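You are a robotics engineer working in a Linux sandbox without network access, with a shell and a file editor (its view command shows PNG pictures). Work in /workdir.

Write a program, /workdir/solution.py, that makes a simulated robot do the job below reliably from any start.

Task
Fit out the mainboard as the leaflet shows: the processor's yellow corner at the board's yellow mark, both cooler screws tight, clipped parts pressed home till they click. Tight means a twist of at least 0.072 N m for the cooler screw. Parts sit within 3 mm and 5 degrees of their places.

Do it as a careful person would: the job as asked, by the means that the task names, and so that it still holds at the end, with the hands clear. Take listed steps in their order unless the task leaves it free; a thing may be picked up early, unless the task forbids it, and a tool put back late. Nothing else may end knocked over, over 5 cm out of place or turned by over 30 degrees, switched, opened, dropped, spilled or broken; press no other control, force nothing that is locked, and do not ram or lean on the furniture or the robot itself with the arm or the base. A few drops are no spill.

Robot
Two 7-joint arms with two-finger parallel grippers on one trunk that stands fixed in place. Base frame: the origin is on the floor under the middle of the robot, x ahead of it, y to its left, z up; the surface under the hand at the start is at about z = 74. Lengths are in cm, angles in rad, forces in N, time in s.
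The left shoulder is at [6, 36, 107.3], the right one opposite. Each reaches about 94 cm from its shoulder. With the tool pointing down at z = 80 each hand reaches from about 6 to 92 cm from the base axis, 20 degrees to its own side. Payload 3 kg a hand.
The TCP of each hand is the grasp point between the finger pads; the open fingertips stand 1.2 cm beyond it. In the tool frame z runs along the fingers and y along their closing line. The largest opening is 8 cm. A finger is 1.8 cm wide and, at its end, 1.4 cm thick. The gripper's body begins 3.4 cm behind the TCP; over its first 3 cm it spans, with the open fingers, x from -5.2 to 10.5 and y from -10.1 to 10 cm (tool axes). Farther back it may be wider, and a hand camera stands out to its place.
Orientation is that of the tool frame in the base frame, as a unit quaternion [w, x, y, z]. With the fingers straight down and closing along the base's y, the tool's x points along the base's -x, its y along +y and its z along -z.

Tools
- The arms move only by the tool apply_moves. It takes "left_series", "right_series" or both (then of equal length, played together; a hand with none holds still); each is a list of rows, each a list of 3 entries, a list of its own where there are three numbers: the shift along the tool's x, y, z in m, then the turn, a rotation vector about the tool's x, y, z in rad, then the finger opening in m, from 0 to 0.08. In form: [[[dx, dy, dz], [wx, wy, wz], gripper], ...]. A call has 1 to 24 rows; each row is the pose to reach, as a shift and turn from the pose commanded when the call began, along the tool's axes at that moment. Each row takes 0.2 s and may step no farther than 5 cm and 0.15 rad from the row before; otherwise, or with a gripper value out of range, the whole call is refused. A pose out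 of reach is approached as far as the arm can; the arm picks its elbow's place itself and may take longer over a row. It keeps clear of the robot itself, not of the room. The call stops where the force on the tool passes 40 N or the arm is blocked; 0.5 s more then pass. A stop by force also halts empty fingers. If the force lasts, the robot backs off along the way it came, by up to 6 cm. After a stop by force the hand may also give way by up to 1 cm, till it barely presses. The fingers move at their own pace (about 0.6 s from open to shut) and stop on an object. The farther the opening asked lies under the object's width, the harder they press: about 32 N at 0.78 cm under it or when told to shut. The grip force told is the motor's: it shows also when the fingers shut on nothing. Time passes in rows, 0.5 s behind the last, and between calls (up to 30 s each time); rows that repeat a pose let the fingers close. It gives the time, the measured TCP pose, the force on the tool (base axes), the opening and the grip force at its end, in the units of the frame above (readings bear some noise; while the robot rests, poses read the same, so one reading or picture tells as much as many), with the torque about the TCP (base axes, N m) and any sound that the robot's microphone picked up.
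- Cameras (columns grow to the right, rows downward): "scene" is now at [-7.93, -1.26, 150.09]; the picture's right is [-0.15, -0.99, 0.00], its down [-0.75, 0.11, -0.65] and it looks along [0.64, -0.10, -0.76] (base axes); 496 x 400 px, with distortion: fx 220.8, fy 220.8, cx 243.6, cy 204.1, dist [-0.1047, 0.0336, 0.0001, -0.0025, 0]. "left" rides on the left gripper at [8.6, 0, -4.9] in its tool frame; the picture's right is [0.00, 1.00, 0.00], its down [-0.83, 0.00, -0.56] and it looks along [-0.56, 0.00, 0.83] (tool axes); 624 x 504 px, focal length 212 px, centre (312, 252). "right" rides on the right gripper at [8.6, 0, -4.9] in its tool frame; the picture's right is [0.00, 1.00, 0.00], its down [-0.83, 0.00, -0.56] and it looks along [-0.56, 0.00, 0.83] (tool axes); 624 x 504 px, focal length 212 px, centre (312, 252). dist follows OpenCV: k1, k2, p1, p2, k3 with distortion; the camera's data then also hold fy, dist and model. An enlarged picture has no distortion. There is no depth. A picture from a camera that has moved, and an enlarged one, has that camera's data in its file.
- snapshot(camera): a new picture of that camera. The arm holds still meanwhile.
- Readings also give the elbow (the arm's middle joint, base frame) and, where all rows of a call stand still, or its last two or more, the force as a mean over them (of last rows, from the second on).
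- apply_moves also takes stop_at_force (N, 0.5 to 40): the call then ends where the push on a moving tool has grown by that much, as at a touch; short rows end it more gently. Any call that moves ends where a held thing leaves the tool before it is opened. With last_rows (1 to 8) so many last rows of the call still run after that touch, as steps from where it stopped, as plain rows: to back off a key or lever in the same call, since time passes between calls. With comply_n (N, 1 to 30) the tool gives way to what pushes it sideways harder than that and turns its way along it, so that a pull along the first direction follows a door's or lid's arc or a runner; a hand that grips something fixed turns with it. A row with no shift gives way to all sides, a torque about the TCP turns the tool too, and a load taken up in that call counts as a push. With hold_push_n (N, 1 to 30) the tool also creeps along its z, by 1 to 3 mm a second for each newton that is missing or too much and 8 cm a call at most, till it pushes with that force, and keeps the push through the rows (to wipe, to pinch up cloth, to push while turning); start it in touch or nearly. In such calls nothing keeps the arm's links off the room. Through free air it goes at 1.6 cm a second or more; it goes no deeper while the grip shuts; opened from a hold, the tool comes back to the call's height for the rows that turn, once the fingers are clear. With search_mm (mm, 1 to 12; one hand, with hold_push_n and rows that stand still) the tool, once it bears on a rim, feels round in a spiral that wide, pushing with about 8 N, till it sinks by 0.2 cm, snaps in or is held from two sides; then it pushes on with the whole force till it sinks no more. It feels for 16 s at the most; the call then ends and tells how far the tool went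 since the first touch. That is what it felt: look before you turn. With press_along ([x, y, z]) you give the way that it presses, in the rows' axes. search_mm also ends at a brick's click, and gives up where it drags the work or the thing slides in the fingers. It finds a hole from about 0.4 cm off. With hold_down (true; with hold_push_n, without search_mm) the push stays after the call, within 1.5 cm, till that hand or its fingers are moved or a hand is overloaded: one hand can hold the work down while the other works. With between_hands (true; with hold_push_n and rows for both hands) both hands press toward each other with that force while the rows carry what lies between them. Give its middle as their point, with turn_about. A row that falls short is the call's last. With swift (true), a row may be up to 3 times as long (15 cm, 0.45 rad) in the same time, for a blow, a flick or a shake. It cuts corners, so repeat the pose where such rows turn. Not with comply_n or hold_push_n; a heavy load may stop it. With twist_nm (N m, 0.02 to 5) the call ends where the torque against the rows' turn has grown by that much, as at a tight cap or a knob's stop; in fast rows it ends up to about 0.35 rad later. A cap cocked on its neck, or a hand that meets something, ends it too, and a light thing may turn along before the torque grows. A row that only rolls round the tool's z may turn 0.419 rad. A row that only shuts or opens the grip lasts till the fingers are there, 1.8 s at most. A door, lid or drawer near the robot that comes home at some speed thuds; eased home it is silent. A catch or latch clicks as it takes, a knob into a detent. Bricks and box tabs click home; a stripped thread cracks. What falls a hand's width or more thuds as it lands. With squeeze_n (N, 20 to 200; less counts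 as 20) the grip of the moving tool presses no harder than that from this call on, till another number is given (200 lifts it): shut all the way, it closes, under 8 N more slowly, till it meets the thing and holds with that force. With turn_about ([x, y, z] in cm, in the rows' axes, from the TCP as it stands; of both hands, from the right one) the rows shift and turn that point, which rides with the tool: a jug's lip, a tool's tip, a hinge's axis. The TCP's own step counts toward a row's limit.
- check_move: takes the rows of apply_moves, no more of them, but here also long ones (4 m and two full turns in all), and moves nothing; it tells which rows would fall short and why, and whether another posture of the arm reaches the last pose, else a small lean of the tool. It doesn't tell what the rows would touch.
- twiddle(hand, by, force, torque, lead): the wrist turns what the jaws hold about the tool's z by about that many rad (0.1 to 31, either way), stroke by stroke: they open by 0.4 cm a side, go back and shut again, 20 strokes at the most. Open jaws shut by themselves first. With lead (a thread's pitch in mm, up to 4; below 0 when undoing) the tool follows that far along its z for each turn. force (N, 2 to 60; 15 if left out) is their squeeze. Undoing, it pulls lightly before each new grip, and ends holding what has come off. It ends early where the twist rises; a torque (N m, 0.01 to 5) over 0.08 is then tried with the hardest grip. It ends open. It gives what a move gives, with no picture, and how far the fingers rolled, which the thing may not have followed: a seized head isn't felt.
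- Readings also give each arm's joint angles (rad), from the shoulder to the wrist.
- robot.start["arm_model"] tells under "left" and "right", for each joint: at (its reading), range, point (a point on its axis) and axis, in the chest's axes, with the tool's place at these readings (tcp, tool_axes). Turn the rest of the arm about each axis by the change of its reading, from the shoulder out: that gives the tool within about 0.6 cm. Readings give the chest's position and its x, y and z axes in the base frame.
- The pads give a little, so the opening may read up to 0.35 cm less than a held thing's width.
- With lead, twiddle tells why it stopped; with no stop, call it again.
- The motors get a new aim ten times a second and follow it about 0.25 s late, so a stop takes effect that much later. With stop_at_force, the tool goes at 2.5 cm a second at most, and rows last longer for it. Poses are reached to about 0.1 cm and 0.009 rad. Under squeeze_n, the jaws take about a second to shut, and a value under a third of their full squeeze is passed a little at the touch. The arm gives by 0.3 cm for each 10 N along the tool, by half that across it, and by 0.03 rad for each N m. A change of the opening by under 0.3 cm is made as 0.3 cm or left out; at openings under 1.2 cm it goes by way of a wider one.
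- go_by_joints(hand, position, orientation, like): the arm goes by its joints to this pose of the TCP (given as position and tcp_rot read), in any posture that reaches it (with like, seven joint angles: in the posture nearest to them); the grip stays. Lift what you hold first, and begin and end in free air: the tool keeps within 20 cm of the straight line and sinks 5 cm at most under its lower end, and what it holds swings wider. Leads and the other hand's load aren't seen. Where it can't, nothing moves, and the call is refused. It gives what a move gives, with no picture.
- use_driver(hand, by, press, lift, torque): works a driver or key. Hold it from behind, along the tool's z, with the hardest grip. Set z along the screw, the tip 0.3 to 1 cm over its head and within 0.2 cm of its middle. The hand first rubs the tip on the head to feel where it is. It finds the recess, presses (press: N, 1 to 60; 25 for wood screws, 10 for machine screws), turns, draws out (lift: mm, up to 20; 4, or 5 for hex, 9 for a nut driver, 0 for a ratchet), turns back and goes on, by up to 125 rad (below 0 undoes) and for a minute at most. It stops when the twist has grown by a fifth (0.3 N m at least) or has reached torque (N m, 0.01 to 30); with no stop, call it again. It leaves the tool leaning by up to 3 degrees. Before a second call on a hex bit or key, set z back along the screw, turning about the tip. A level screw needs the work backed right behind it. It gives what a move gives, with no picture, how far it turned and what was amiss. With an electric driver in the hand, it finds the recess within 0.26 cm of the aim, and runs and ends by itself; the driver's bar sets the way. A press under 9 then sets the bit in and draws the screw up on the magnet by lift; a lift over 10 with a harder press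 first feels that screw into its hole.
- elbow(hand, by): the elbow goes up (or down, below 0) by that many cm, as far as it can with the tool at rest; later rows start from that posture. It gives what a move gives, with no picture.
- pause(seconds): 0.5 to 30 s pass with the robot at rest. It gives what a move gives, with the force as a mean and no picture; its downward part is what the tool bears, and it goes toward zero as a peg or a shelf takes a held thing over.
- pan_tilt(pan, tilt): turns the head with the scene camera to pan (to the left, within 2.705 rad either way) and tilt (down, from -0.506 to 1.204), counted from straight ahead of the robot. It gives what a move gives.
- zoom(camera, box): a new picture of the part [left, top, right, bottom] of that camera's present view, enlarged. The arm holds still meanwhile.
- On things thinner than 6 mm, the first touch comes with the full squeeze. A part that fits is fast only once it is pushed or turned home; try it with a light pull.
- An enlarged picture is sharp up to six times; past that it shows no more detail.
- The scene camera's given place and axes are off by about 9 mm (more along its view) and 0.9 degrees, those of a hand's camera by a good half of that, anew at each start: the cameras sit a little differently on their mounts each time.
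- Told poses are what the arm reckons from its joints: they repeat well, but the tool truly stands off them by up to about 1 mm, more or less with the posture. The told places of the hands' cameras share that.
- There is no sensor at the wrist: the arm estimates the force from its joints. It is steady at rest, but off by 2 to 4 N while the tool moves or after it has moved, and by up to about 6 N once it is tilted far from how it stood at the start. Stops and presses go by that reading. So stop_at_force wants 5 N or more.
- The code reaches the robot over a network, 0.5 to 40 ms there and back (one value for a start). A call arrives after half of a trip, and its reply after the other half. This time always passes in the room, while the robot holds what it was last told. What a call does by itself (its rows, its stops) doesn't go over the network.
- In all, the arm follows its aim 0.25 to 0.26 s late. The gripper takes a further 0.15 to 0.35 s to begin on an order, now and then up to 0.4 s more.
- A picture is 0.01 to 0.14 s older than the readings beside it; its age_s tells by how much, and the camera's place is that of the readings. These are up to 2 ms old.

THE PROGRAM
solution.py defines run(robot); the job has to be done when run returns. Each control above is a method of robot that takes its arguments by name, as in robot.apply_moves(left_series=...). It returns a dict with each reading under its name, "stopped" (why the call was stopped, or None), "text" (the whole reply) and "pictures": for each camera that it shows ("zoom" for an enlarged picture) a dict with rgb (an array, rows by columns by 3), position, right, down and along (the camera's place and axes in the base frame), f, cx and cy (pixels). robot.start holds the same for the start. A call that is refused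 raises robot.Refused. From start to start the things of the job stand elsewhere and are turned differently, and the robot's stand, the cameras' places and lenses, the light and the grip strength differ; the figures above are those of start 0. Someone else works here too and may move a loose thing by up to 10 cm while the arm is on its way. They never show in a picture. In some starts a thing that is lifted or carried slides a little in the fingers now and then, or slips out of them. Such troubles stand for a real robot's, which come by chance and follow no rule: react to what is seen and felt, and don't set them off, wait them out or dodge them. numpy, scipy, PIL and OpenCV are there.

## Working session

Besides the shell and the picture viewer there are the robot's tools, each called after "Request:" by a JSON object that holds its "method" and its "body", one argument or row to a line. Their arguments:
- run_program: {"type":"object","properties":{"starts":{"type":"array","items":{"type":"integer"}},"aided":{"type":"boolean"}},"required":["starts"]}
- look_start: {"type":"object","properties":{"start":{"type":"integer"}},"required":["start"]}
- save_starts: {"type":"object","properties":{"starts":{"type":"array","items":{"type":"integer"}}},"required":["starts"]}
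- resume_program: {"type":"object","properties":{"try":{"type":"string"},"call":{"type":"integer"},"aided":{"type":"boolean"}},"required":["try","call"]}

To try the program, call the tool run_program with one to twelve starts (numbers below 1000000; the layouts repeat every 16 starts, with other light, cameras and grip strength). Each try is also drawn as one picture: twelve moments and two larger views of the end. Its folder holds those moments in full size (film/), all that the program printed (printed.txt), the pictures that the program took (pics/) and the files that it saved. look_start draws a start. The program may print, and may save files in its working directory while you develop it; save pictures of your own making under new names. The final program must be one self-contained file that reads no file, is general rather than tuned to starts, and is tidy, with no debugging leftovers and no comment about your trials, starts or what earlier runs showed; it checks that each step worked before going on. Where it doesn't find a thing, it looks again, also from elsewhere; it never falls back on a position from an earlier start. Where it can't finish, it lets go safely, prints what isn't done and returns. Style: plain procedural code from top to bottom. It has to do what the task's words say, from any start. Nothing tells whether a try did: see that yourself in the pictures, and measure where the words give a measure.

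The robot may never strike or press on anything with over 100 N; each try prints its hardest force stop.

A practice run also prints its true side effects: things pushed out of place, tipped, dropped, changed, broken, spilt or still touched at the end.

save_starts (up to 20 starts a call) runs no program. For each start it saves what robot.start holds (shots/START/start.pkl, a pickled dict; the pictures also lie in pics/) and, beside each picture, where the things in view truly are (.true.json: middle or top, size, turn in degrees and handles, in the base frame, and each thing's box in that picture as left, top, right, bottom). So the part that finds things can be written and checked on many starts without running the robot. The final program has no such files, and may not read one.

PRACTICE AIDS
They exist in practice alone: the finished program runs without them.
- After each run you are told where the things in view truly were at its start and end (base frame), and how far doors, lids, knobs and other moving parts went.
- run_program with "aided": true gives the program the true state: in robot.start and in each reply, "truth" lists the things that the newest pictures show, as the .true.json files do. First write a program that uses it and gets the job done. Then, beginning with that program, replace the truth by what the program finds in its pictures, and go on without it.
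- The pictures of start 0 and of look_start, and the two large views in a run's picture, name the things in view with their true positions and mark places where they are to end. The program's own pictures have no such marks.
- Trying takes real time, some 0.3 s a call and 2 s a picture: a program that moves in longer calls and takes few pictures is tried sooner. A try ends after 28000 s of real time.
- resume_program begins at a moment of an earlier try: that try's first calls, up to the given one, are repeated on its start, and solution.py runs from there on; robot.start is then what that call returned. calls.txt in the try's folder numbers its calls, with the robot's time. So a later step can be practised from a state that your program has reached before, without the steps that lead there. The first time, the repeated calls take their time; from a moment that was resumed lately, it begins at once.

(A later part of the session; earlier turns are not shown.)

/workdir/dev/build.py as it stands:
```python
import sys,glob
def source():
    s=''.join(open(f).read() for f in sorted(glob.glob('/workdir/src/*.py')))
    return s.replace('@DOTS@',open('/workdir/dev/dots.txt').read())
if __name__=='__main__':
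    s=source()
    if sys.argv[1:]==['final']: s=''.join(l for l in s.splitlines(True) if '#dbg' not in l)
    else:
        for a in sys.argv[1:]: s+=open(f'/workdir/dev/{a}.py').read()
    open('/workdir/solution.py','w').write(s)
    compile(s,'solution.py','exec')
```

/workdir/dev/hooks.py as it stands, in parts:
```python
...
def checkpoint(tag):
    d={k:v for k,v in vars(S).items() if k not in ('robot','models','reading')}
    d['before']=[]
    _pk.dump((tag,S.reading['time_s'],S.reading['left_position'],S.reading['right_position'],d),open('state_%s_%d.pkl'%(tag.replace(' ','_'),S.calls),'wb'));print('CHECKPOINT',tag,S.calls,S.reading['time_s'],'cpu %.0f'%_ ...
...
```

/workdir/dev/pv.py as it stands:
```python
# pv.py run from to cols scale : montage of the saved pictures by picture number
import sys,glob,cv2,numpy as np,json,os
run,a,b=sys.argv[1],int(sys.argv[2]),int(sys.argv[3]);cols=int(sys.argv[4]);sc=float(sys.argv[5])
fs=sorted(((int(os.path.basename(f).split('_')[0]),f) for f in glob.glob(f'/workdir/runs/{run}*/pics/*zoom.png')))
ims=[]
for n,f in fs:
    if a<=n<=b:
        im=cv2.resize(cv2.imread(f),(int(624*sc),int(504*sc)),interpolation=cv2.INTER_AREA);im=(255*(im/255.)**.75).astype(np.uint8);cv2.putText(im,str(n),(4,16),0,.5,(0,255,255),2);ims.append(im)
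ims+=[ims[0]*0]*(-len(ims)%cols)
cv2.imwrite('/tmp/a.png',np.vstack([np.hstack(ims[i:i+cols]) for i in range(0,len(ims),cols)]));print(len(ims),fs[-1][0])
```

View /tmp/a.png

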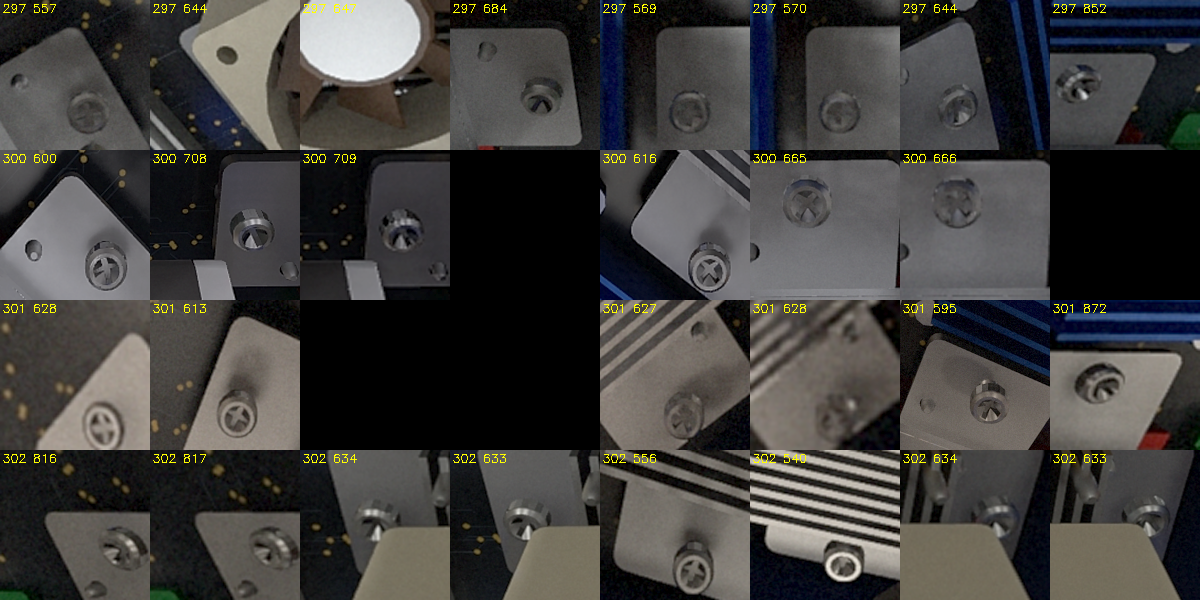

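Request:
{"method": "run_program", "body": {
  "starts": [304,305,306,307,308,310,311,312]
}}

```text
start 304: the program ran to its end; ended at 1171 s after 800 calls; force stops 0; side effects: none; picture: runs/048_start304/film.png
truly, at the start (base frame, cm): bare mainboard middle [58.6, -14.3, 76.1], turned 173.0 degrees; processor middle [49.0, 10.0, 75.7], turned -98.0 degrees; socket frame middle [48.8, 25.1, 74.4], turned 145.0 degrees; processor cooler middle [77.3, 13.7, 75.8], turned 142.0 degrees; tall regulator heat sink middle [58.9, 24.4, 75.1], turned 93.0 degrees; low regulator heat sink middle [58.6, 15.9, 74.7], turned 134.0 degrees; chipset heat sink middle [50.0, 34.4, 74.6], turned -69.0 degrees; drive heat sink middle [65.2, 15.9, 74.5], turned -102.0 degrees; cooler screw middle [58.1, 9.4, 74.4], turned 166.0 degrees; cooler screw middle [48.7, 1.4, 74.4], turned -116.0 degrees; cooler fan middle [73.0, 31.4, 74.7], turned 85.0 degrees; memory stick middle [48.7, -44.0, 76.3], turned -171.0 degrees; memory stick middle [53.0, -43.4, 76.3], turned -171.0 degrees; video card middle [64.0, -52.2, 75.6], turned -22.0 degrees; network card middle [59.1, -43.0, 77.6], turned -81.0 degrees; leaflet middle [85.6, -17.8, 87.3], turned -90.0 degrees
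truly, at the end (base frame, cm): bare mainboard middle [58.6, -14.3, 76.1], turned 173.0 degrees; processor middle [59.5, -18.4, 76.1], turned 173.0 degrees; socket frame middle [59.5, -18.4, 76.0], turned 173.0 degrees; processor cooler middle [59.5, -18.5, 78.1], turned 173.0 degrees; tall regulator heat sink middle [66.6, -19.7, 76.9], turned 173.0 degrees; low regulator heat sink middle [58.9, -23.2, 76.5], turned -7.0 degrees; chipset heat sink middle [51.5, -6.6, 76.4], turned -7.0 degrees; drive heat sink middle [62.3, -13.3, 76.3], turned 173.0 degrees; cooler screw middle [64.1, -19.0, 76.6], turned -131.0 degrees; cooler screw middle [54.8, -17.9, 76.6], turned 61.0 degrees; cooler fan middle [59.5, -18.5, 80.1], turned -97.0 degrees; memory stick middle [51.7, -16.3, 77.6], turned 173.0 degrees; memory stick middle [49.3, -16.0, 77.6], turned 173.0 degrees; video card middle [60.7, -9.2, 79.2], turned 173.0 degrees; network card middle [65.1, -5.6, 78.8], turned 173.0 degrees; card holder middle [59.1, -43.5, 75.4], turned -81.0 degrees
All parts are fitted and both screws are tight.

start 305: the program ran to its end; ended at 1231 s after 846 calls; force stops 0; side effects: none; picture: runs/048_start305/film.png
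truly, at the start (base frame, cm): bare mainboard middle [58.8, -0.1, 76.1], turned 86.0 degrees; processor middle [47.0, 18.7, 75.7], turned -103.0 degrees; socket frame middle [51.2, 41.6, 74.4], turned -92.0 degrees; processor cooler middle [69.2, 34.4, 75.8], turned -98.0 degrees; tall regulator heat sink middle [54.9, 51.5, 75.1], turned -6.0 degrees; low regulator heat sink middle [53.5, 28.8, 74.7], turned -72.0 degrees; chipset heat sink middle [66.8, 45.5, 74.6], turned -90.0 degrees; drive heat sink middle [45.3, 29.3, 74.5], turned -134.0 degrees; cooler fan middle [78.4, 21.5, 74.7], turned -105.0 degrees; memory stick middle [46.8, -24.0, 76.3], turned -180.0 degrees; memory stick middle [51.2, -24.0, 76.3], turned -180.0 degrees; video card middle [71.6, -22.3, 75.5], turned -142.0 degrees; network card middle [57.2, -24.5, 77.6], turned -90.0 degrees; card holder middle [57.2, -25.0, 75.4], turned -90.0 degrees; processor rest middle [47.0, 18.7, 74.7], turned -103.0 degrees; screw block middle [60.3, 19.5, 74.7], turned 0.0 degrees
truly, at the end (base frame, cm): bare mainboard middle [58.8, -0.1, 76.1], turned 86.0 degrees; processor middle [54.8, -1.3, 76.1], turned 86.0 degrees; socket frame middle [54.8, -1.3, 76.0], turned 176.0 degrees; processor cooler middle [54.8, -1.2, 78.1], turned 86.0 degrees; tall regulator heat sink middle [53.9, -8.4, 76.9], turned -94.0 degrees; low regulator heat sink middle [50.0, -0.9, 76.5], turned -94.0 degrees; chipset heat sink middle [66.1, 7.5, 76.4], turned 87.0 degrees; drive heat sink middle [60.0, -3.8, 76.3], turned -94.0 degrees; cooler screw middle [55.0, 3.4, 76.6], turned -45.0 degrees; cooler fan middle [54.8, -1.2, 80.1], turned -94.0 degrees; memory stick middle [56.4, 6.7, 77.6], turned 86.0 degrees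; memory stick middle [56.6, 9.1, 77.6], turned 86.0 degrees; video card middle [64.1, -1.9, 79.2], turned 86.0 degrees; network card middle [67.9, -6.1, 78.8], turned 87.0 degrees; electric cross screwdriver middle [78.0, -45.2, 89.9], turned -89.0 degrees; way bar (green end pushed in: it drives in; red: o middle [77.6, -45.3, 84.8], slid to 0.5 (shut -0.5, open 0.5)
truly, parts that move: way bar (green end pushed in: it drives in; red: o slides from -5 (shut) to 5 (open) mm: 5 at the start, 5 to 5 on the way, 5 at the end; electric cross screwdriver shaft turns from 0 (shut) to 360 (open) degrees: 0 at the start, -4704.3 to 0 on the way, -4704.3 at the end
Trying again: the chipset sink is no longer where it was
All parts are fitted and both screws are tight.

start 306: the program ran to its end; ended at 1198 s after 806 calls; force stops 0; side effects: none; picture: runs/048_start306/film.png
truly, at the start (base frame, cm): bare mainboard middle [51.8, -10.0, 76.1], turned -90.0 degrees; processor middle [38.4, 10.9, 75.7], turned -90.0 degrees; socket frame middle [35.2, -2.4, 74.4], turned -53.0 degrees; processor cooler middle [59.8, 18.2, 75.8], turned -87.0 degrees; tall regulator heat sink middle [46.3, 17.4, 75.1], turned -160.0 degrees; low regulator heat sink middle [67.0, 0.2, 74.7], turned -76.0 degrees; chipset heat sink middle [70.9, 25.7, 74.6], turned -65.0 degrees; drive heat sink middle [46.3, 35.8, 74.5], turned 36.0 degrees; cooler screw middle [38.3, 3.9, 74.4], turned -114.0 degrees; cooler screw middle [53.2, 15.2, 74.4], turned -102.0 degrees; cooler fan middle [37.1, 23.3, 74.7], turned 34.0 degrees; memory stick middle [36.2, -40.0, 76.3], turned -164.0 degrees; memory stick middle [40.4, -38.7, 76.3], turned -164.0 degrees; video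 card middle [62.0, -27.7, 75.4], turned -14.0 degrees; network card middle [46.3, -37.5, 77.6], turned -73.0 degrees; cross screwdriver middle [68.4, -46.0, 84.1], turned -52.0 degrees
truly, at the end (base frame, cm): bare mainboard middle [51.8, -10.0, 76.1], turned -90.0 degrees; processor middle [55.8, -8.6, 76.1], turned -90.0 degrees; socket frame middle [55.7, -8.6, 76.0], turned -180.0 degrees; processor cooler middle [55.8, -8.6, 78.1], turned -90.0 degrees; tall regulator heat sink middle [56.2, -1.4, 76.9], turned 90.0 degrees; low regulator heat sink middle [60.6, -8.6, 76.5], turned 90.0 degrees; chipset heat sink middle [45.0, -18.0, 76.4], turned -90.0 degrees; drive heat sink middle [50.4, -6.4, 76.3], turned -90.0 degrees; cooler screw middle [55.8, -3.9, 76.6], turned 157.0 degrees; cooler screw middle [55.8, -13.3, 76.6], turned 143.0 degrees; cooler fan middle [55.8, -8.6, 80.1], turned -90.0 degrees; memory stick middle [54.6, -16.6, 77.6], turned -90.0 degrees; memory stick middle [54.6, -19.0, 77.6], turned -90.0 degrees; video card middle [46.4, -8.5, 79.2], turned -90.0 degrees; network card middle [42.4, -4.6, 78.8], turned -90.0 degrees; cross screwdriver middle [68.4, -46.1, 84.1], turned -52.0 degrees
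Trying again: the tall sink has slipped out of the fingers
All parts are fitted and both screws are tight.

start 307: the program ran to its end; ended at 2109 s after 1389 calls; force stops 0; side effects: none; picture: runs/048_start307/film.png
truly, at the start (base frame, cm): bare mainboard middle [51.9, -14.4, 76.1], turned 1.0 degrees; processor middle [42.2, 8.2, 75.7], turned -100.0 degrees; socket frame middle [52.7, 17.6, 74.4], turned -77.0 degrees; processor cooler middle [72.5, 8.0, 75.8], turned -72.0 degrees; tall regulator heat sink middle [47.9, 36.4, 75.1], turned 63.0 degrees; low regulator heat sink middle [66.7, 22.9, 74.7], turned -32.0 degrees; chipset heat sink middle [39.9, 21.2, 74.6], turned 83.0 degrees; drive heat sink middle [72.7, -15.4, 74.5], turned -84.0 degrees; cooler screw middle [61.1, 11.5, 74.4], turned 6.0 degrees; cooler screw middle [44.4, 1.4, 74.4], turned -96.0 degrees; cooler fan middle [89.4, 14.9, 74.7], turned -86.0 degrees; memory stick middle [42.2, -45.3, 76.3], turned -166.0 degrees; memory stick middle [46.5, -44.2, 76.3], turned -166.0 degrees; video card middle [66.9, -34.7, 75.4], turned -37.0 degrees; network card middle [52.4, -43.2, 77.6], turned -76.0 degrees; screw block middle [55.3, 4.5, 74.7], turned 0.0 degrees
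truly, at the end (base frame, cm): bare mainboard middle [51.9, -14.5, 76.1], turned 1.0 degrees; processor middle [50.5, -10.4, 76.1], turned 1.0 degrees; socket frame middle [50.5, -10.4, 76.0], turned -179.0 degrees; processor cooler middle [50.4, -10.5, 78.1], turned 1.0 degrees; tall regulator heat sink middle [43.3, -10.2, 76.9], turned 1.0 degrees; low regulator heat sink middle [50.4, -5.7, 76.5], turned -180.0 degrees; chipset heat sink middle [60.0, -21.2, 76.4], turned 1.0 degrees; drive heat sink middle [48.3, -15.9, 76.3], turned 0.0 degrees; cooler screw middle [55.2, -10.4, 76.6], turned -119.0 degrees; cooler screw middle [45.8, -10.5, 76.6], turned 52.0 degrees; cooler fan middle [50.4, -10.5, 80.1], turned 91.0 degrees; memory stick middle [58.5, -11.6, 77.6], turned 1.0 degrees; memory stick middle [60.9, -11.6, 77.6], turned 1.0 degrees; video card middle [50.5, -19.8, 79.2], turned 1.0 degrees; network card middle [46.6, -23.9, 78.8], turned -1.0 degrees; electric cross screwdriver middle [74.6, -58.1, 89.9], turned -85.0 degrees
Trying again: the video card has to be pressed home in its middle
Trying again: the video card has to be pressed home in its middle
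Trying again: the fingers met something
Trying again: the fingers did not get hold of the video card
Trying again: the fingers did not get hold of the video card
Trying again: the fingers did not get hold of the video card
All parts are fitted and both screws are tight.

start 308: the program ran to its end; ended at 1285 s after 889 calls; force stops 0; side effects: none; picture: runs/048_start308/film.png
truly, at the start (base frame, cm): bare mainboard middle [47.3, -16.4, 76.1], turned -89.0 degrees; processor middle [44.7, 3.3, 75.7], turned -87.0 degrees; socket frame middle [42.3, 14.6, 74.4], turned -63.0 degrees; processor cooler middle [71.6, 11.5, 75.8], turned 102.0 degrees; tall regulator heat sink middle [62.0, 22.9, 75.1], turned -126.0 degrees; low regulator heat sink middle [64.5, -11.7, 74.7], turned -1.0 degrees; chipset heat sink middle [53.1, 14.6, 74.6], turned -95.0 degrees; drive heat sink middle [53.2, 25.6, 74.5], turned 32.0 degrees; cooler screw middle [64.5, 1.4, 74.4], turned 151.0 degrees; cooler screw middle [61.3, -2.7, 74.4], turned 108.0 degrees; cooler fan middle [76.1, 22.7, 74.7], turned 14.0 degrees; memory stick middle [41.1, -46.6, 76.3], turned -160.0 degrees; memory stick middle [45.2, -45.1, 76.3], turned -160.0 degrees; video card middle [67.6, -22.4, 75.1], turned 88.0 degrees; network card middle [51.0, -43.5, 77.6], turned -70.0 degrees; cross screwdriver middle [74.6, -50.4, 84.1], turned -106.0 degrees
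truly, at the end (base frame, cm): bare mainboard middle [47.3, -16.4, 76.1], turned -89.0 degrees; socket frame middle [51.3, -14.9, 76.0], turned 1.0 degrees; processor cooler middle [51.3, -14.9, 78.1], turned 91.0 degrees; tall regulator heat sink middle [51.6, -7.7, 76.9], turned -89.0 degrees; low regulator heat sink middle [56.1, -14.8, 76.5], turned -89.0 degrees; chipset heat sink middle [40.6, -24.5, 76.4], turned -89.0 degrees; drive heat sink middle [45.8, -12.8, 76.3], turned 91.0 degrees; cooler screw middle [51.2, -10.2, 76.6], turned 146.0 degrees; cooler screw middle [51.4, -19.6, 76.6], turned -46.0 degrees; cooler fan middle [51.3, -14.9, 80.1], turned -89.0 degrees; memory stick middle [50.2, -22.9, 77.6], turned -89.0 degrees; memory stick middle [50.3, -25.3, 77.6], turned -89.0 degrees; video card middle [41.9, -15.0, 79.2], turned -89.0 degrees; network card middle [37.8, -11.1, 78.8], turned -89.0 degrees; electric cross screwdriver middle [72.1, -59.0, 89.9], turned -106.0 degrees; way bar (green end pushed in: it drives in; red: o middle [71.7, -58.8, 84.8], slid to 0.5 (shut -0.5, open 0.5)
truly, parts that move: way bar (green end pushed in: it drives in; red: o slides from -5 (shut) to 5 (open) mm: 5 at the start, 5 to 5 on the way, 5 at the end
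Trying again: the processor has slipped out of the fingers
Trying again: the fan is no longer where it was
All parts are fitted and both screws are tight.

start 310: the program ran to its end; ended at 1865 s after 1248 calls; force stops 0; side effects: none; picture: runs/048_start310/film.png
truly, at the start (base frame, cm): bare mainboard middle [51.4, -10.5, 76.1], turned -94.0 degrees; processor middle [48.6, 18.3, 75.7], turned -83.0 degrees; socket frame middle [32.2, 23.2, 74.4], turned 77.0 degrees; processor cooler middle [72.0, 20.0, 75.8], turned -75.0 degrees; tall regulator heat sink middle [62.9, 10.1, 75.1], turned 61.0 degrees; low regulator heat sink middle [46.6, 25.9, 74.7], turned -44.0 degrees; chipset heat sink middle [38.6, 10.5, 74.6], turned 8.0 degrees; drive heat sink middle [57.0, 26.0, 74.5], turned 141.0 degrees; cooler screw middle [65.9, 3.6, 74.4], turned 71.0 degrees; cooler screw middle [58.1, 15.4, 74.4], turned -132.0 degrees; cooler fan middle [47.3, 36.2, 74.7], turned -27.0 degrees; memory stick middle [41.4, -39.5, 76.3], turned -177.0 degrees; memory stick middle [45.8, -39.3, 76.3], turned -177.0 degrees; video card middle [56.6, -48.5, 75.7], turned -20.0 degrees; network card middle [51.8, -39.5, 77.6], turned -87.0 degrees; cross screwdriver middle [71.6, -42.5, 84.1], turned -95.0 degrees
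truly, at the end (base frame, cm): bare mainboard middle [51.2, -10.3, 76.1], turned -94.0 degrees; processor middle [55.3, -9.2, 76.1], turned -95.0 degrees; socket frame middle [55.3, -9.2, 76.0], turned -5.0 degrees; processor cooler middle [55.4, -9.2, 78.1], turned -94.0 degrees; tall regulator heat sink middle [56.3, -2.0, 76.9], turned 86.0 degrees; low regulator heat sink middle [60.1, -9.5, 76.5], turned -94.0 degrees; chipset heat sink middle [43.9, -17.7, 76.4], turned 85.0 degrees; drive heat sink middle [50.1, -6.6, 76.3], turned 86.0 degrees; cooler screw middle [55.7, -4.5, 76.7], turned -88.0 degrees; cooler screw middle [55.0, -13.8, 76.6], turned -116.0 degrees; cooler fan middle [55.4, -9.2, 80.1], turned -4.0 degrees; memory stick middle [53.5, -17.0, 77.6], turned -94.0 degrees; memory stick middle [53.4, -19.4, 77.6], turned -94.0 degrees; video card middle [46.0, -8.4, 79.2], turned -94.0 degrees; network card middle [42.3, -4.1, 78.8], turned -94.0 degrees; electric cross screwdriver middle [70.6, -51.0, 89.9], turned -95.0 degrees
truly, parts that move: electric cross screwdriver shaft turns from 0 (shut) to 360 (open) degrees: -4244 at the start, -4244 to -4244 on the way, -4244 at the end
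Trying again: the processor has slipped out of the fingers
Trying again: the screw 2 has slipped out of the fingers
Trying again: the network card has slipped out of the fingers
Trying again: the video card has to be pressed home in its middle
Trying again: the video card does not click home
All parts are fitted and both screws are tight.

start 311: the program ran to its end; ended at 2138 s after 1284 calls; force stops 1, the hardest at 40 N; side effects: none; picture: runs/048_start311/film.png
truly, at the start (base frame, cm): bare mainboard middle [42.1, -12.3, 76.1], turned 177.0 degrees; processor middle [35.8, 4.7, 75.7], turned -94.0 degrees; socket frame middle [35.7, 13.5, 74.4], turned -88.0 degrees; processor cooler middle [70.2, 17.0, 75.8], turned -8.0 degrees; tall regulator heat sink middle [47.7, 31.8, 75.1], turned -64.0 degrees; low regulator heat sink middle [66.5, -21.0, 74.7], turned 59.0 degrees; chipset heat sink middle [41.3, 23.4, 74.6], turned -62.0 degrees; drive heat sink middle [61.6, -2.8, 74.5], turned 133.0 degrees; cooler screw middle [57.2, 11.3, 74.4], turned 92.0 degrees; cooler screw middle [49.6, 13.8, 74.4], turned -48.0 degrees; cooler fan middle [67.8, 28.1, 74.7], turned -128.0 degrees; memory stick middle [35.0, -43.8, 76.3], turned -179.0 degrees; memory stick middle [39.4, -43.8, 76.3], turned -179.0 degrees; video card middle [60.7, -34.6, 75.5], turned 52.0 degrees; network card middle [45.4, -44.2, 77.6], turned -89.0 degrees; screw block middle [50.3, 4.5, 74.7], turned 0.0 degrees
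truly, at the end (base frame, cm): bare mainboard middle [42.1, -12.3, 76.1], turned 177.0 degrees; socket frame middle [43.3, -16.4, 76.0], turned 177.0 degrees; processor cooler middle [43.3, -16.4, 78.1], turned 177.0 degrees; tall regulator heat sink middle [50.4, -17.1, 76.9], turned -3.0 degrees; low regulator heat sink middle [43.0, -21.2, 76.5], turned -3.0 degrees; chipset heat sink middle [34.4, -5.1, 76.4], turned 177.0 degrees; drive heat sink middle [45.7, -11.1, 76.3], turned -3.0 degrees; cooler screw middle [38.6, -16.1, 76.6], turned -127.0 degrees; cooler screw middle [47.9, -16.6, 76.6], turned 87.0 degrees; cooler fan middle [43.3, -16.4, 80.1], turned 87.0 degrees; memory stick middle [35.3, -14.8, 77.6], turned 177.0 degrees; memory stick middle [32.9, -14.7, 77.6], turned 177.0 degrees; video card middle [43.8, -7.0, 79.2], turned 177.0 degrees; network card middle [48.0, -3.2, 78.8], turned 177.0 degrees; electric cross screwdriver middle [68.2, -61.9, 89.9], turned -82.0 degrees; cross screwdriver middle [67.2, -53.5, 84.1], turned -82.0 degrees
Trying again: the screw 1 cannot be passed to the other hand
Trying again: the screw 2 has slipped out of the fingers
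Trying again: the screw 2 has slipped out of the fingers
Trying again: the memory 1 has slipped out of the fingers
Trying again: the fingers met something
Trying again: the left hand does not get there
Trying again: the memory 1 is no longer where it was
Trying again: the memory 1 is no longer where it was
Trying again: the memory 1 is no longer where it was
Trying again: the memory 1 is no longer where it was
Trying again: the memory 1 is no longer where it was
Trying again: the memory 1 is no longer where it was
Trying again: the memory 1 is no longer where it was
All parts are fitted and both screws are tight.

start 312: the program ran to its end; ended at 1219 s after 833 calls; force stops 0; side effects: none; picture: runs/048_start312/film.png
truly, at the start (base frame, cm): bare mainboard middle [65.6, -0.7, 76.1], turned 0.0 degrees; processor middle [49.5, 20.0, 75.7], turned -114.0 degrees; socket frame middle [62.9, 38.3, 74.4], turned -15.0 degrees; processor cooler middle [68.8, 21.3, 75.8], turned -177.0 degrees; tall regulator heat sink middle [55.0, 35.4, 75.1], turned 25.0 degrees; low regulator heat sink middle [83.5, 25.7, 74.7], turned 54.0 degrees; chipset heat sink middle [47.6, 38.5, 74.6], turned -99.0 degrees; drive heat sink middle [43.0, 29.9, 74.5], turned 93.0 degrees; cooler screw middle [57.6, 24.0, 74.4], turned 167.0 degrees; cooler screw middle [50.8, 11.8, 74.4], turned 71.0 degrees; cooler fan middle [74.0, 35.6, 74.7], turned 27.0 degrees; memory stick middle [46.2, -28.7, 76.3], turned 177.0 degrees; memory stick middle [50.6, -29.0, 76.3], turned 177.0 degrees; video card middle [72.4, -17.6, 75.4], turned 150.0 degrees; network card middle [56.5, -29.9, 77.6], turned -93.0 degrees; processor rest middle [49.5, 20.0, 74.7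], turned -114.0 degrees
truly, at the end (base frame, cm): bare mainboard middle [65.6, -0.7, 76.1], turned 0.0 degrees; processor middle [64.2, 3.3, 76.1], turned 0.0 degrees; socket frame middle [64.2, 3.3, 76.0], turned 180.0 degrees; processor cooler middle [64.2, 3.2, 78.1], turned 180.0 degrees; tall regulator heat sink middle [57.0, 3.7, 76.9], turned 0.0 degrees; low regulator heat sink middle [64.2, 8.1, 76.5], turned 0.0 degrees; chipset heat sink middle [73.6, -7.5, 76.4], turned 0.0 degrees; drive heat sink middle [62.0, -2.1, 76.3], turned 0.0 degrees; cooler screw middle [59.5, 3.3, 76.6], turned 59.0 degrees; cooler screw middle [68.9, 3.3, 76.6], turned 55.0 degrees; cooler fan middle [64.2, 3.2, 80.1], turned 0.0 degrees; memory stick middle [72.2, 2.1, 77.6], turned 0.0 degrees; memory stick middle [74.6, 2.1, 77.6], turned 0.0 degrees; video card middle [64.1, -6.1, 79.2], turned 0.0 degrees; network card middle [60.2, -10.1, 78.8], turned 0.0 degrees; electric cross screwdriver middle [74.9, -51.8, 89.9], turned -96.0 degrees
Trying again: the processor has slipped out of the fingers
Trying again: the processor has slipped out of the fingers
All parts are fitted and both screws are tight.
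```

```bash
cd /workdir; cat runs/048_start307/printed.txt | head -20; ls runs/048_start307/pics | grep png | awk -F_ '{print $1}' | sort -n | tail -95 | tr '\n' ' '; tail -3 runs/048_start307/calls.txt
```

```text
Trying again: the video card has to be pressed home in its middle
Trying again: the video card has to be pressed home in its middle
Trying again: the fingers met something
Trying again: the fingers did not get hold of the video card
Trying again: the fingers did not get hold of the video card
Trying again: the fingers did not get hold of the video card
All parts are fitted and both screws are tight.
1027 1031 1034 1039 1042 1045 1048 1051 1054 1057 1060 1064 1068 1078 1090 1093 1097 1099 1101 1104 1106 1108 1110 1112 1114 1119 1124 1127 1131 1134 1138 1143 1148 1152 1156 1160 1164 1170 1175 1177 1180 1184 1186 1188 1190 1192 1194 1201 1204 1209 1221 1224 1227 1229 1232 1236 1238 1240 1242 1244 1246 1252 1256 1259 1263 1266 1269 1273 1276 1279 1282 1286 1290 1294 1304 1317 1321 1325 1329 1332 1336 1340 1344 1348 1352 1357 1361 1370 1387 1390 1398 1411 1414 1415 1435 1386 2102.6 s apply_moves
1387 2105.4 s apply_moves
1388 2108.9 s apply_moves
```

```bash
cd /workdir; ls runs/048_start307/pics | grep png | awk -F_ '{print $1}' | sort -n | awk '$1>780 && $1<1030' | tr '\n' ' '; python3 dev/pv.py 048_start307 800 1000 7 0.36
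```

```text
782 789 792 793 814 817 825 840 850 853 868 878 879 908 911 940 944 952 959 962 963 964 981 982 983 999 1000 1027 28 1435
```

View /tmp/a.png

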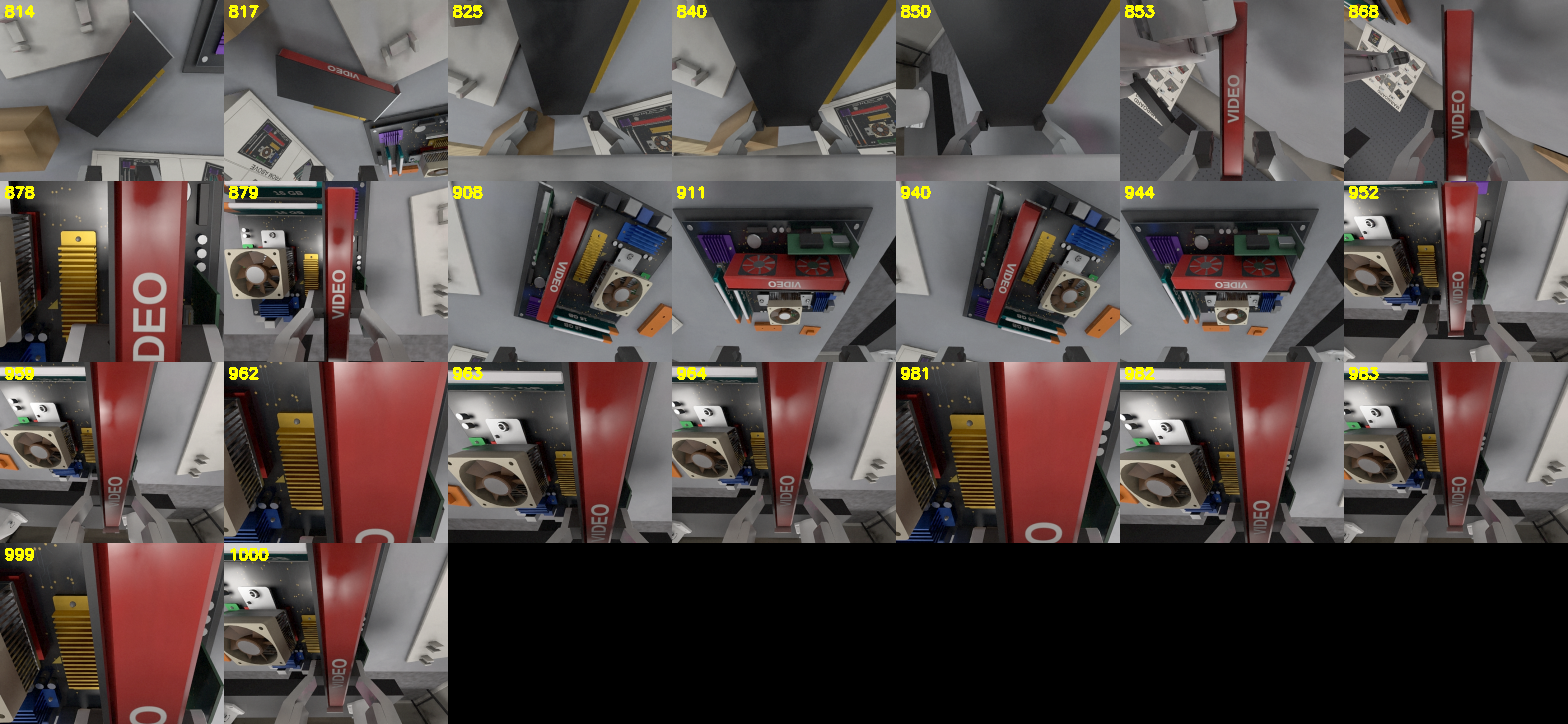

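```bash
cd /workdir; cat > dev/e18.py <<'E'

MAX_TROUBLES=30
_ts0=trouble_seen
def trouble_seen(t):
    checkpoint('trouble');_ts0(t)
E
python3 dev/build.py hooks e18; tail -5 solution.py
```

```text
MAX_TROUBLES=30
_ts0=trouble_seen
def trouble_seen(t):
    checkpoint('trouble');_ts0(t)
```

Request:
{"method": "run_program", "body": {
  "starts": [307,310,311],
  "aided": true
}}

```text
start 307: the program ran to its end; ended at 1243 s after 862 calls; force stops 0; side effects: none; picture: runs/049_start307/film.png
truly, at the start (base frame, cm): bare mainboard middle [51.9, -14.4, 76.1], turned 1.0 degrees; processor middle [42.2, 8.2, 75.7], turned -100.0 degrees; socket frame middle [52.7, 17.6, 74.4], turned -77.0 degrees; processor cooler middle [72.5, 8.0, 75.8], turned -72.0 degrees; tall regulator heat sink middle [47.9, 36.4, 75.1], turned 63.0 degrees; low regulator heat sink middle [66.7, 22.9, 74.7], turned -32.0 degrees; chipset heat sink middle [39.9, 21.2, 74.6], turned 83.0 degrees; drive heat sink middle [72.7, -15.4, 74.5], turned -84.0 degrees; cooler screw middle [61.1, 11.5, 74.4], turned 6.0 degrees; cooler screw middle [44.4, 1.4, 74.4], turned -96.0 degrees; cooler fan middle [89.4, 14.9, 74.7], turned -86.0 degrees; memory stick middle [42.2, -45.3, 76.3], turned -166.0 degrees; memory stick middle [46.5, -44.2, 76.3], turned -166.0 degrees; video card middle [66.9, -34.7, 75.4], turned -37.0 degrees; network card middle [52.4, -43.2, 77.6], turned -76.0 degrees; screw block middle [55.3, 4.5, 74.7], turned 0.0 degrees
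truly, at the end (base frame, cm): bare mainboard middle [51.9, -14.5, 76.1], turned 0.0 degrees; processor middle [50.5, -10.4, 76.1], turned 0.0 degrees; socket frame middle [50.5, -10.4, 76.0], turned 0.0 degrees; processor cooler middle [50.5, -10.5, 78.1], turned 0.0 degrees; tall regulator heat sink middle [43.3, -10.1, 76.9], turned 0.0 degrees; low regulator heat sink middle [50.4, -5.7, 76.5], turned -179.0 degrees; chipset heat sink middle [60.0, -21.2, 76.4], turned 1.0 degrees; drive heat sink middle [48.3, -15.9, 76.3], turned 0.0 degrees; cooler screw middle [45.8, -10.5, 76.6], turned 58.0 degrees; cooler screw middle [55.2, -10.4, 76.6], turned -134.0 degrees; cooler fan middle [50.5, -10.5, 80.1], turned 90.0 degrees; memory stick middle [58.5, -11.6, 77.6], turned 0.0 degrees; memory stick middle [60.9, -11.6, 77.6], turned 0.0 degrees; video card middle [50.5, -19.8, 79.2], turned 0.0 degrees; network card middle [46.6, -23.9, 78.8], turned 0.0 degrees; electric cross screwdriver middle [74.6, -58.3, 89.9], turned -85.0 degrees
813 the video card has to be pressed home in its middle
861 ALL DONE

start 310: the program ran to its end; ended at 1116 s after 764 calls; force stops 0; side effects: none; picture: runs/049_start310/film.png
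truly, at the start (base frame, cm): bare mainboard middle [51.4, -10.5, 76.1], turned -94.0 degrees; processor middle [48.6, 18.3, 75.7], turned -83.0 degrees; socket frame middle [32.2, 23.2, 74.4], turned 77.0 degrees; processor cooler middle [72.0, 20.0, 75.8], turned -75.0 degrees; tall regulator heat sink middle [62.9, 10.1, 75.1], turned 61.0 degrees; low regulator heat sink middle [46.6, 25.9, 74.7], turned -44.0 degrees; chipset heat sink middle [38.6, 10.5, 74.6], turned 8.0 degrees; drive heat sink middle [57.0, 26.0, 74.5], turned 141.0 degrees; cooler screw middle [65.9, 3.6, 74.4], turned 71.0 degrees; cooler screw middle [58.1, 15.4, 74.4], turned -132.0 degrees; cooler fan middle [47.3, 36.2, 74.7], turned -27.0 degrees; memory stick middle [41.4, -39.5, 76.3], turned -177.0 degrees; memory stick middle [45.8, -39.3, 76.3], turned -177.0 degrees; video card middle [56.6, -48.5, 75.7], turned -20.0 degrees; network card middle [51.8, -39.5, 77.6], turned -87.0 degrees; cross screwdriver middle [71.6, -42.5, 84.1], turned -95.0 degrees
truly, at the end (base frame, cm): bare mainboard middle [51.2, -10.3, 76.1], turned -94.0 degrees; processor middle [55.3, -9.2, 76.1], turned -94.0 degrees; socket frame middle [55.3, -9.2, 76.0], turned -4.0 degrees; processor cooler middle [55.3, -9.2, 78.1], turned -94.0 degrees; tall regulator heat sink middle [56.2, -2.1, 76.9], turned 86.0 degrees; low regulator heat sink middle [60.1, -9.5, 76.5], turned -94.0 degrees; chipset heat sink middle [43.9, -17.8, 76.4], turned 86.0 degrees; drive heat sink middle [50.1, -6.6, 76.3], turned 86.0 degrees; cooler screw middle [55.7, -4.5, 76.6], turned 137.0 degrees; cooler screw middle [55.0, -13.9, 76.6], turned 138.0 degrees; cooler fan middle [55.3, -9.2, 80.1], turned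 -4.0 degrees; memory stick middle [53.6, -17.1, 77.6], turned -94.0 degrees; memory stick middle [53.4, -19.5, 77.6], turned -94.0 degrees; video card middle [46.0, -8.5, 79.2], turned -94.0 degrees; network card middle [42.2, -4.2, 78.8], turned -94.0 degrees; electric cross screwdriver middle [71.2, -50.8, 89.9], turned -96.0 degrees
truly, parts that move: way bar (green end pushed in: it drives in; red: o slides from -5 (shut) to 5 (open) mm: 5 at the start, 5 to 5 on the way, 5 at the end; electric cross screwdriver shaft turns from 0 (shut) to 360 (open) degrees: -4709.8 at the start, -4709.8 to -4709.8 on the way, -4709.8 at the end
764 ALL DONE

start 311: the program ran to its end; ended at 1171 s after 810 calls; force stops 0; side effects: none; picture: runs/049_start311/film.png
truly, at the start (base frame, cm): bare mainboard middle [42.1, -12.3, 76.1], turned 177.0 degrees; processor middle [35.8, 4.7, 75.7], turned -94.0 degrees; socket frame middle [35.7, 13.5, 74.4], turned -88.0 degrees; processor cooler middle [70.2, 17.0, 75.8], turned -8.0 degrees; tall regulator heat sink middle [47.7, 31.8, 75.1], turned -64.0 degrees; low regulator heat sink middle [66.5, -21.0, 74.7], turned 59.0 degrees; chipset heat sink middle [41.3, 23.4, 74.6], turned -62.0 degrees; drive heat sink middle [61.6, -2.8, 74.5], turned 133.0 degrees; cooler screw middle [57.2, 11.3, 74.4], turned 92.0 degrees; cooler screw middle [49.6, 13.8, 74.4], turned -48.0 degrees; cooler fan middle [67.8, 28.1, 74.7], turned -128.0 degrees; memory stick middle [35.0, -43.8, 76.3], turned -179.0 degrees; memory stick middle [39.4, -43.8, 76.3], turned -179.0 degrees; video card middle [60.7, -34.6, 75.5], turned 52.0 degrees; network card middle [45.4, -44.2, 77.6], turned -89.0 degrees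; screw block middle [50.3, 4.5, 74.7], turned 0.0 degrees
truly, at the end (base frame, cm): bare mainboard middle [42.0, -12.3, 76.1], turned 177.0 degrees; socket frame middle [43.2, -16.3, 76.0], turned 177.0 degrees; processor cooler middle [43.2, -16.4, 78.1], turned -3.0 degrees; tall regulator heat sink middle [50.3, -17.2, 76.9], turned -3.0 degrees; low regulator heat sink middle [42.9, -21.1, 76.5], turned -3.0 degrees; chipset heat sink middle [34.4, -5.0, 76.4], turned 177.0 degrees; drive heat sink middle [45.7, -11.1, 76.3], turned -3.0 degrees; cooler screw middle [38.5, -16.1, 76.6], turned 63.0 degrees; cooler screw middle [47.8, -16.6, 76.6], turned 46.0 degrees; cooler fan middle [43.2, -16.4, 80.1], turned -3.0 degrees; memory stick middle [35.2, -14.7, 77.6], turned 177.0 degrees; memory stick middle [32.8, -14.6, 77.6], turned 177.0 degrees; video card middle [43.8, -7.0, 79.2], turned 177.0 degrees; network card middle [47.9, -3.2, 78.8], turned 177.0 degrees; electric cross screwdriver middle [68.2, -62.0, 89.9], turned -82.0 degrees; cross screwdriver middle [67.2, -53.5, 84.1], turned -82.0 degrees
641 the memory 2 has slipped out of the fingers
810 ALL DONE
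```

```bash
cd /workdir; awk -F: '$1+0>=770 && $1+0<=861' runs/049_start307/debug.txt | grep -v "unwind\|CHECKPOINT\|seat costs" | cut -c1-175; grep -h "drive \[" runs/049*/debug.txt | cut -c1-150
```

```text
774: TRUE held video card off(tool) [ 0.12 -0.13 -0.04] in tool [ 5.92 -0.04 -0.04] yaw -137.0 tilt 64 belief (57.83 24.14 83.90 y-138.3 t63.4)
774: in hand video card [0.01 0.04 -0.01 | -0.1 -0.2 -0.2] 0.91 5.58
777: TRUE held video card off(tool) [ 0.1  -0.16 -0.05] in tool [ 5.92 -0.04 -0.04] yaw -137.0 tilt 64 belief (57.86 24.16 83.90 y-137.9 t63.6)
777: taker sees [-0.06 0.03 -0.05 | 0.1 0.0 -0.2] 0.67
780: reach in [-0.00 -0.02 -0.02 | -0.2 -0.0 0.1]
781: shut 2.11 2.1 l f[0.1,-0.6,0.5] tq[0.12,-0.01,0.51] w2.11 g40 | 
786: TRUE held video card off(tool) [ 0.02 -0.   -0.1 ] in tool [0.43 0.01 2.51] yaw -138.0 tilt 64 belief (57.86 24.20 83.89 y-138.1 t63.5)
786: in hand video card [0.15 0.01 0.22 | 0.2 -0.1 -0.2] 0.86 2.11
795: TRUE held video card off(tool) [-0.1  -0.06 -0.3 ] in tool [ 0.45 -0.04  2.54] yaw 0.0 tilt 0 belief (48.77 -18.89 78.09 y0.7 t0.1)
795: dots ('[-0.08 -0.03 0.00 | 0.1 0.0 -0.1]', 21)
796: TRUE held video card off(tool) [-0.1  -0.06 -0.3 ] in tool [ 0.45 -0.04  2.54] yaw 0.0 tilt 0 belief (48.77 -18.89 78.09 y0.7 t0.1)
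796: in hand video card [0.01 -0.00 0.01 | -0.1 -0.0 0.3] 0.92 2.11
798: over [-0.03 -0.03 1.11 | 0.0 0.1 -0.1]
799:     apply_moves l f[2.1,0.1,-2.6] tq[-0.11,0.05,0.21] w2.11 g40 | stopped in row 8 (left hand): FORCE
799: lowered [-0.04 -0.01 0.37 | 0.0 0.2 -0.2]
800: push (48.83 -19.84 81.83 y0.6 t156.2) l f[1.8,-0.7,2.1] tq[-0.24,0.09,0.31] w2.11 g40 | 
801: push (48.84 -19.84 81.82 y0.7 t156.3) l f[3.1,-0.2,8.2] tq[-0.16,0.27,0.26] w2.11 g40 | 
802: push (48.89 -19.87 81.75 y0.4 t156.5) l f[1.9,0.9,11.0] tq[0.0,0.22,0.26] w2.11 g39 | 
803: push (48.94 -19.81 81.67 y0.5 t156.1) l f[5.5,-1.4,15.3] tq[0.1,0.53,0.2] w2.11 g40 | 
804: push (48.95 -19.82 81.66 y0.6 t156.2) l f[2.7,-0.7,20.5] tq[0.19,0.33,0.35] w2.11 g39 | 
805: push (48.98 -19.84 81.63 y0.5 t156.1) l f[2.5,0.8,25.4] tq[0.31,0.31,0.29] w2.11 g40 | 
806: push (49.02 -19.84 81.47 y0.5 t155.9) l f[5.5,1.9,26.2] tq[0.33,0.53,0.13] w2.11 g40 | 
807: push (49.02 -19.82 81.47 y0.6 t155.8) l f[4.1,0.1,28.0] tq[0.3,0.12,0.27] w2.11 g40 | 
808: push (49.01 -19.83 81.47 y0.5 t155.8) l f[3.9,0.5,29.7] tq[0.31,0.11,0.35] w2.11 g40 | 
811: eased l f[2.0,-3.2,-2.1] tq[-0.3,-0.03,0.28] w2.11 g40 | 
813: Trying again: the video card has to be pressed home in its middle
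820: TRUE moved video card [50.2, -20.5, 79.1] 1.0 12 first [ 66.9 -34.7  75.4  -3.7   8.8]
820: inspect video card (48.87 -18.84 75.73 y0.4 t0.2) (48.72 -20.15 75.72 y0.9 t0.2) 0.67 [1.257]
823: inspect video card (48.87 -18.84 75.73 y0.4 t0.2) (48.24 -18.81 75.98 y1.2 t14.1) 0.65 [1.175]
823: plan video card 0.0 0 inf
823: plan video card 0.0 438 1.6
823: pick video card left [3.78 -0.93 5.87 | 0.0 -3.5 0.0] 2.8099999999999996
833: hover video card [-0.03 0.08 -0.02 | 0.0 -0.0 -0.1] 0.68 2.5
836: reach in [-0.02 0.02 -0.01 | 0.1 -0.0 -0.2]
837: shut 2.11 2.01 l f[-1.5,0.3,3.3] tq[-0.43,-0.17,0.31] w2.11 g40 | 
840: TRUE held video card off(tool) [-0.04  0.05 -0.14] in tool [ 2.18 -0.01  2.26] yaw 1.0 tilt 14 belief (48.22 -18.81 79.41 y1.3 t14.0)
840: in hand video card [0.00 0.03 0.42 | 0.0 -0.1 0.0] 0.69 2.11
843: TRUE held video card off(tool) [-0.06  0.08 -0.6 ] in tool [2.16 0.05 2.21] yaw 0.0 tilt 1 belief (48.75 -18.90 78.12 y0.4 t0.2)
843: dots ('[0.02 0.02 0.02 | -0.0 -0.0 0.0]', 17)
844: TRUE held video card off(tool) [-0.06  0.08 -0.6 ] in tool [2.16 0.05 2.21] yaw 0.0 tilt 1 belief (48.75 -18.90 78.12 y0.4 t0.2)
844: in hand video card [-0.00 0.00 0.01 | 0.0 -0.0 -0.0] 0.76 2.11
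846: over [0.02 0.05 1.11 | 0.0 -0.2 -0.1]
847: lowered [0.04 0.05 -0.12 | 0.0 -0.2 -0.1]
848: push (52.55 -19.78 81.73 y-179.5 t176.6) l f[-0.6,0.6,-1.4] tq[-0.32,-0.05,0.35] w2.11 g40 | 
849: push (52.53 -19.76 81.71 y-179.5 t176.4) l f[-0.5,-0.3,2.2] tq[-0.42,0.11,0.36] w2.11 g40 | 
850: push (52.53 -19.76 81.70 y-179.5 t176.4) l f[0.5,-0.1,6.8] tq[-0.36,0.11,0.32] w2.11 g40 | 
851: push (52.54 -19.77 81.69 y-179.5 t176.6) l f[-0.5,1.7,11.6] tq[-0.3,0.26,0.31] w2.11 g40 | 
852: push (52.56 -19.81 81.65 y-179.5 t176.6) l f[-0.9,0.9,14.3] tq[-0.21,0.34,0.32] w2.11 g40 | 
853:     apply_moves l f[-0.9,1.2,19.3] tq[-0.15,0.17,0.12] w2.11 g40 | heard: snap
853: push (52.51 -19.79 81.59 y-179.5 t176.4) l f[-0.9,1.2,19.3] tq[-0.15,0.17,0.12] w2.11 g40 | heard: snap
855: eased l f[2.0,-3.7,-0.2] tq[-0.41,0.11,0.27] w2.11 g40 | 
855: seated [-0.04 -0.02 -0.50 | -0.2 -0.2 -0.1]
861: All parts are fitted and both screws are tight.
562: drive [0.02 0.01 -0.32 | -0.2 -0.1 0.2] r f[-2.5,-2.2,7.2] tq[-0.01,0.06,0.02] w4.19 g40 | 
563: drive [0.07 0.14 -0.64 | 0.1 -0.2 1.0] r f[-1.1,-1.5,9.2] tq[0.0,-0.02,0.57] w4.19 g39 | 
564: drive [0.08 0.13 -0.64 | 0.1 -0.2 0.6] r f[-0.8,-1.4,8.3] tq[-0.02,0.05,0.2] w4.19 g40 | heard: click
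577: drive [0.04 -0.07 -0.25 | -0.3 0.1 -0.1] r f[-1.3,-0.7,8.1] tq[-0.23,-0.13,0.06] w4.19 g40 | 
578: drive [0.07 -0.06 -0.53 | -0.1 -0.1 -0.1] r f[-0.9,-0.4,7.2] tq[-0.07,-0.15,0.06] w4.19 g39 | 
579: drive [0.05 -0.09 -0.66 | -0.3 0.1 0.5] r f[-0.4,-0.4,10.2] tq[-0.21,0.01,0.42] w4.19 g40 | heard: click
503: drive [0.05 0.05 -0.33 | -0.1 -0.2 0.4] r f[1.1,-1.2,6.9] tq[-0.04,0.43,-0.02] w4.20 g35 | 
504: drive [0.11 0.14 -0.69 | 0.1 -0.2 0.5] r f[1.0,-1.4,6.9] tq[-0.09,0.19,0.08] w4.20 g35 | 
505: drive [0.13 0.13 -0.69 | 0.0 -0.2 0.8] r f[0.5,-1.4,8.3] tq[0.04,0.15,0.18] w4.20 g35 | heard: click
519: drive [-0.08 -0.18 -0.12 | -0.7 0.2 0.1] r f[-0.9,-2.5,8.3] tq[0.23,0.72,0.02] w4.20 g36 | 
520: drive [0.08 0.06 -0.63 | -0.1 -0.3 0.1] r f[2.0,-1.4,4.6] tq[0.26,0.31,0.02] w4.20 g35 | 
521: drive [0.09 0.05 -0.68 | 0.0 -0.2 0.6] r f[1.0,-1.5,9.0] tq[0.3,0.35,0.32] w4.20 g36 | heard: click
520: drive [0.04 0.01 -0.28 | -0.1 -0.3 0.1] r f[0.0,-1.1,5.2] tq[-0.02,0.42,-0.04] w4.18 g43 | 
521: drive [0.05 -0.01 -0.55 | 0.0 -0.3 0.1] r f[0.0,-2.9,6.3] tq[0.12,0.44,0.04] w4.18 g43 | 
522: drive [-0.02 -0.01 -0.70 | -0.1 -0.1 0.6] r f[1.2,-2.0,5.7] tq[0.26,0.38,0.4] w4.18 g43 | heard: click
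534: drive [0.05 -0.22 -0.30 | -0.7 -0.2 -0.1] r f[-1.5,-3.4,7.5] tq[-0.12,0.18,-0.03] w4.18 g44 | 
535: drive [0.03 -0.22 -0.57 | -0.6 -0.1 -0.1] r f[-0.2,-2.5,7.6] tq[-0.16,0.27,-0.07] w4.18 g43 | 
536: drive [0.14 -0.17 -0.68 | -0.7 -0.2 0.5] r f[0.5,-3.2,8.6] tq[-0.15,0.38,0.24] w4.18 g43 | heard: click
```

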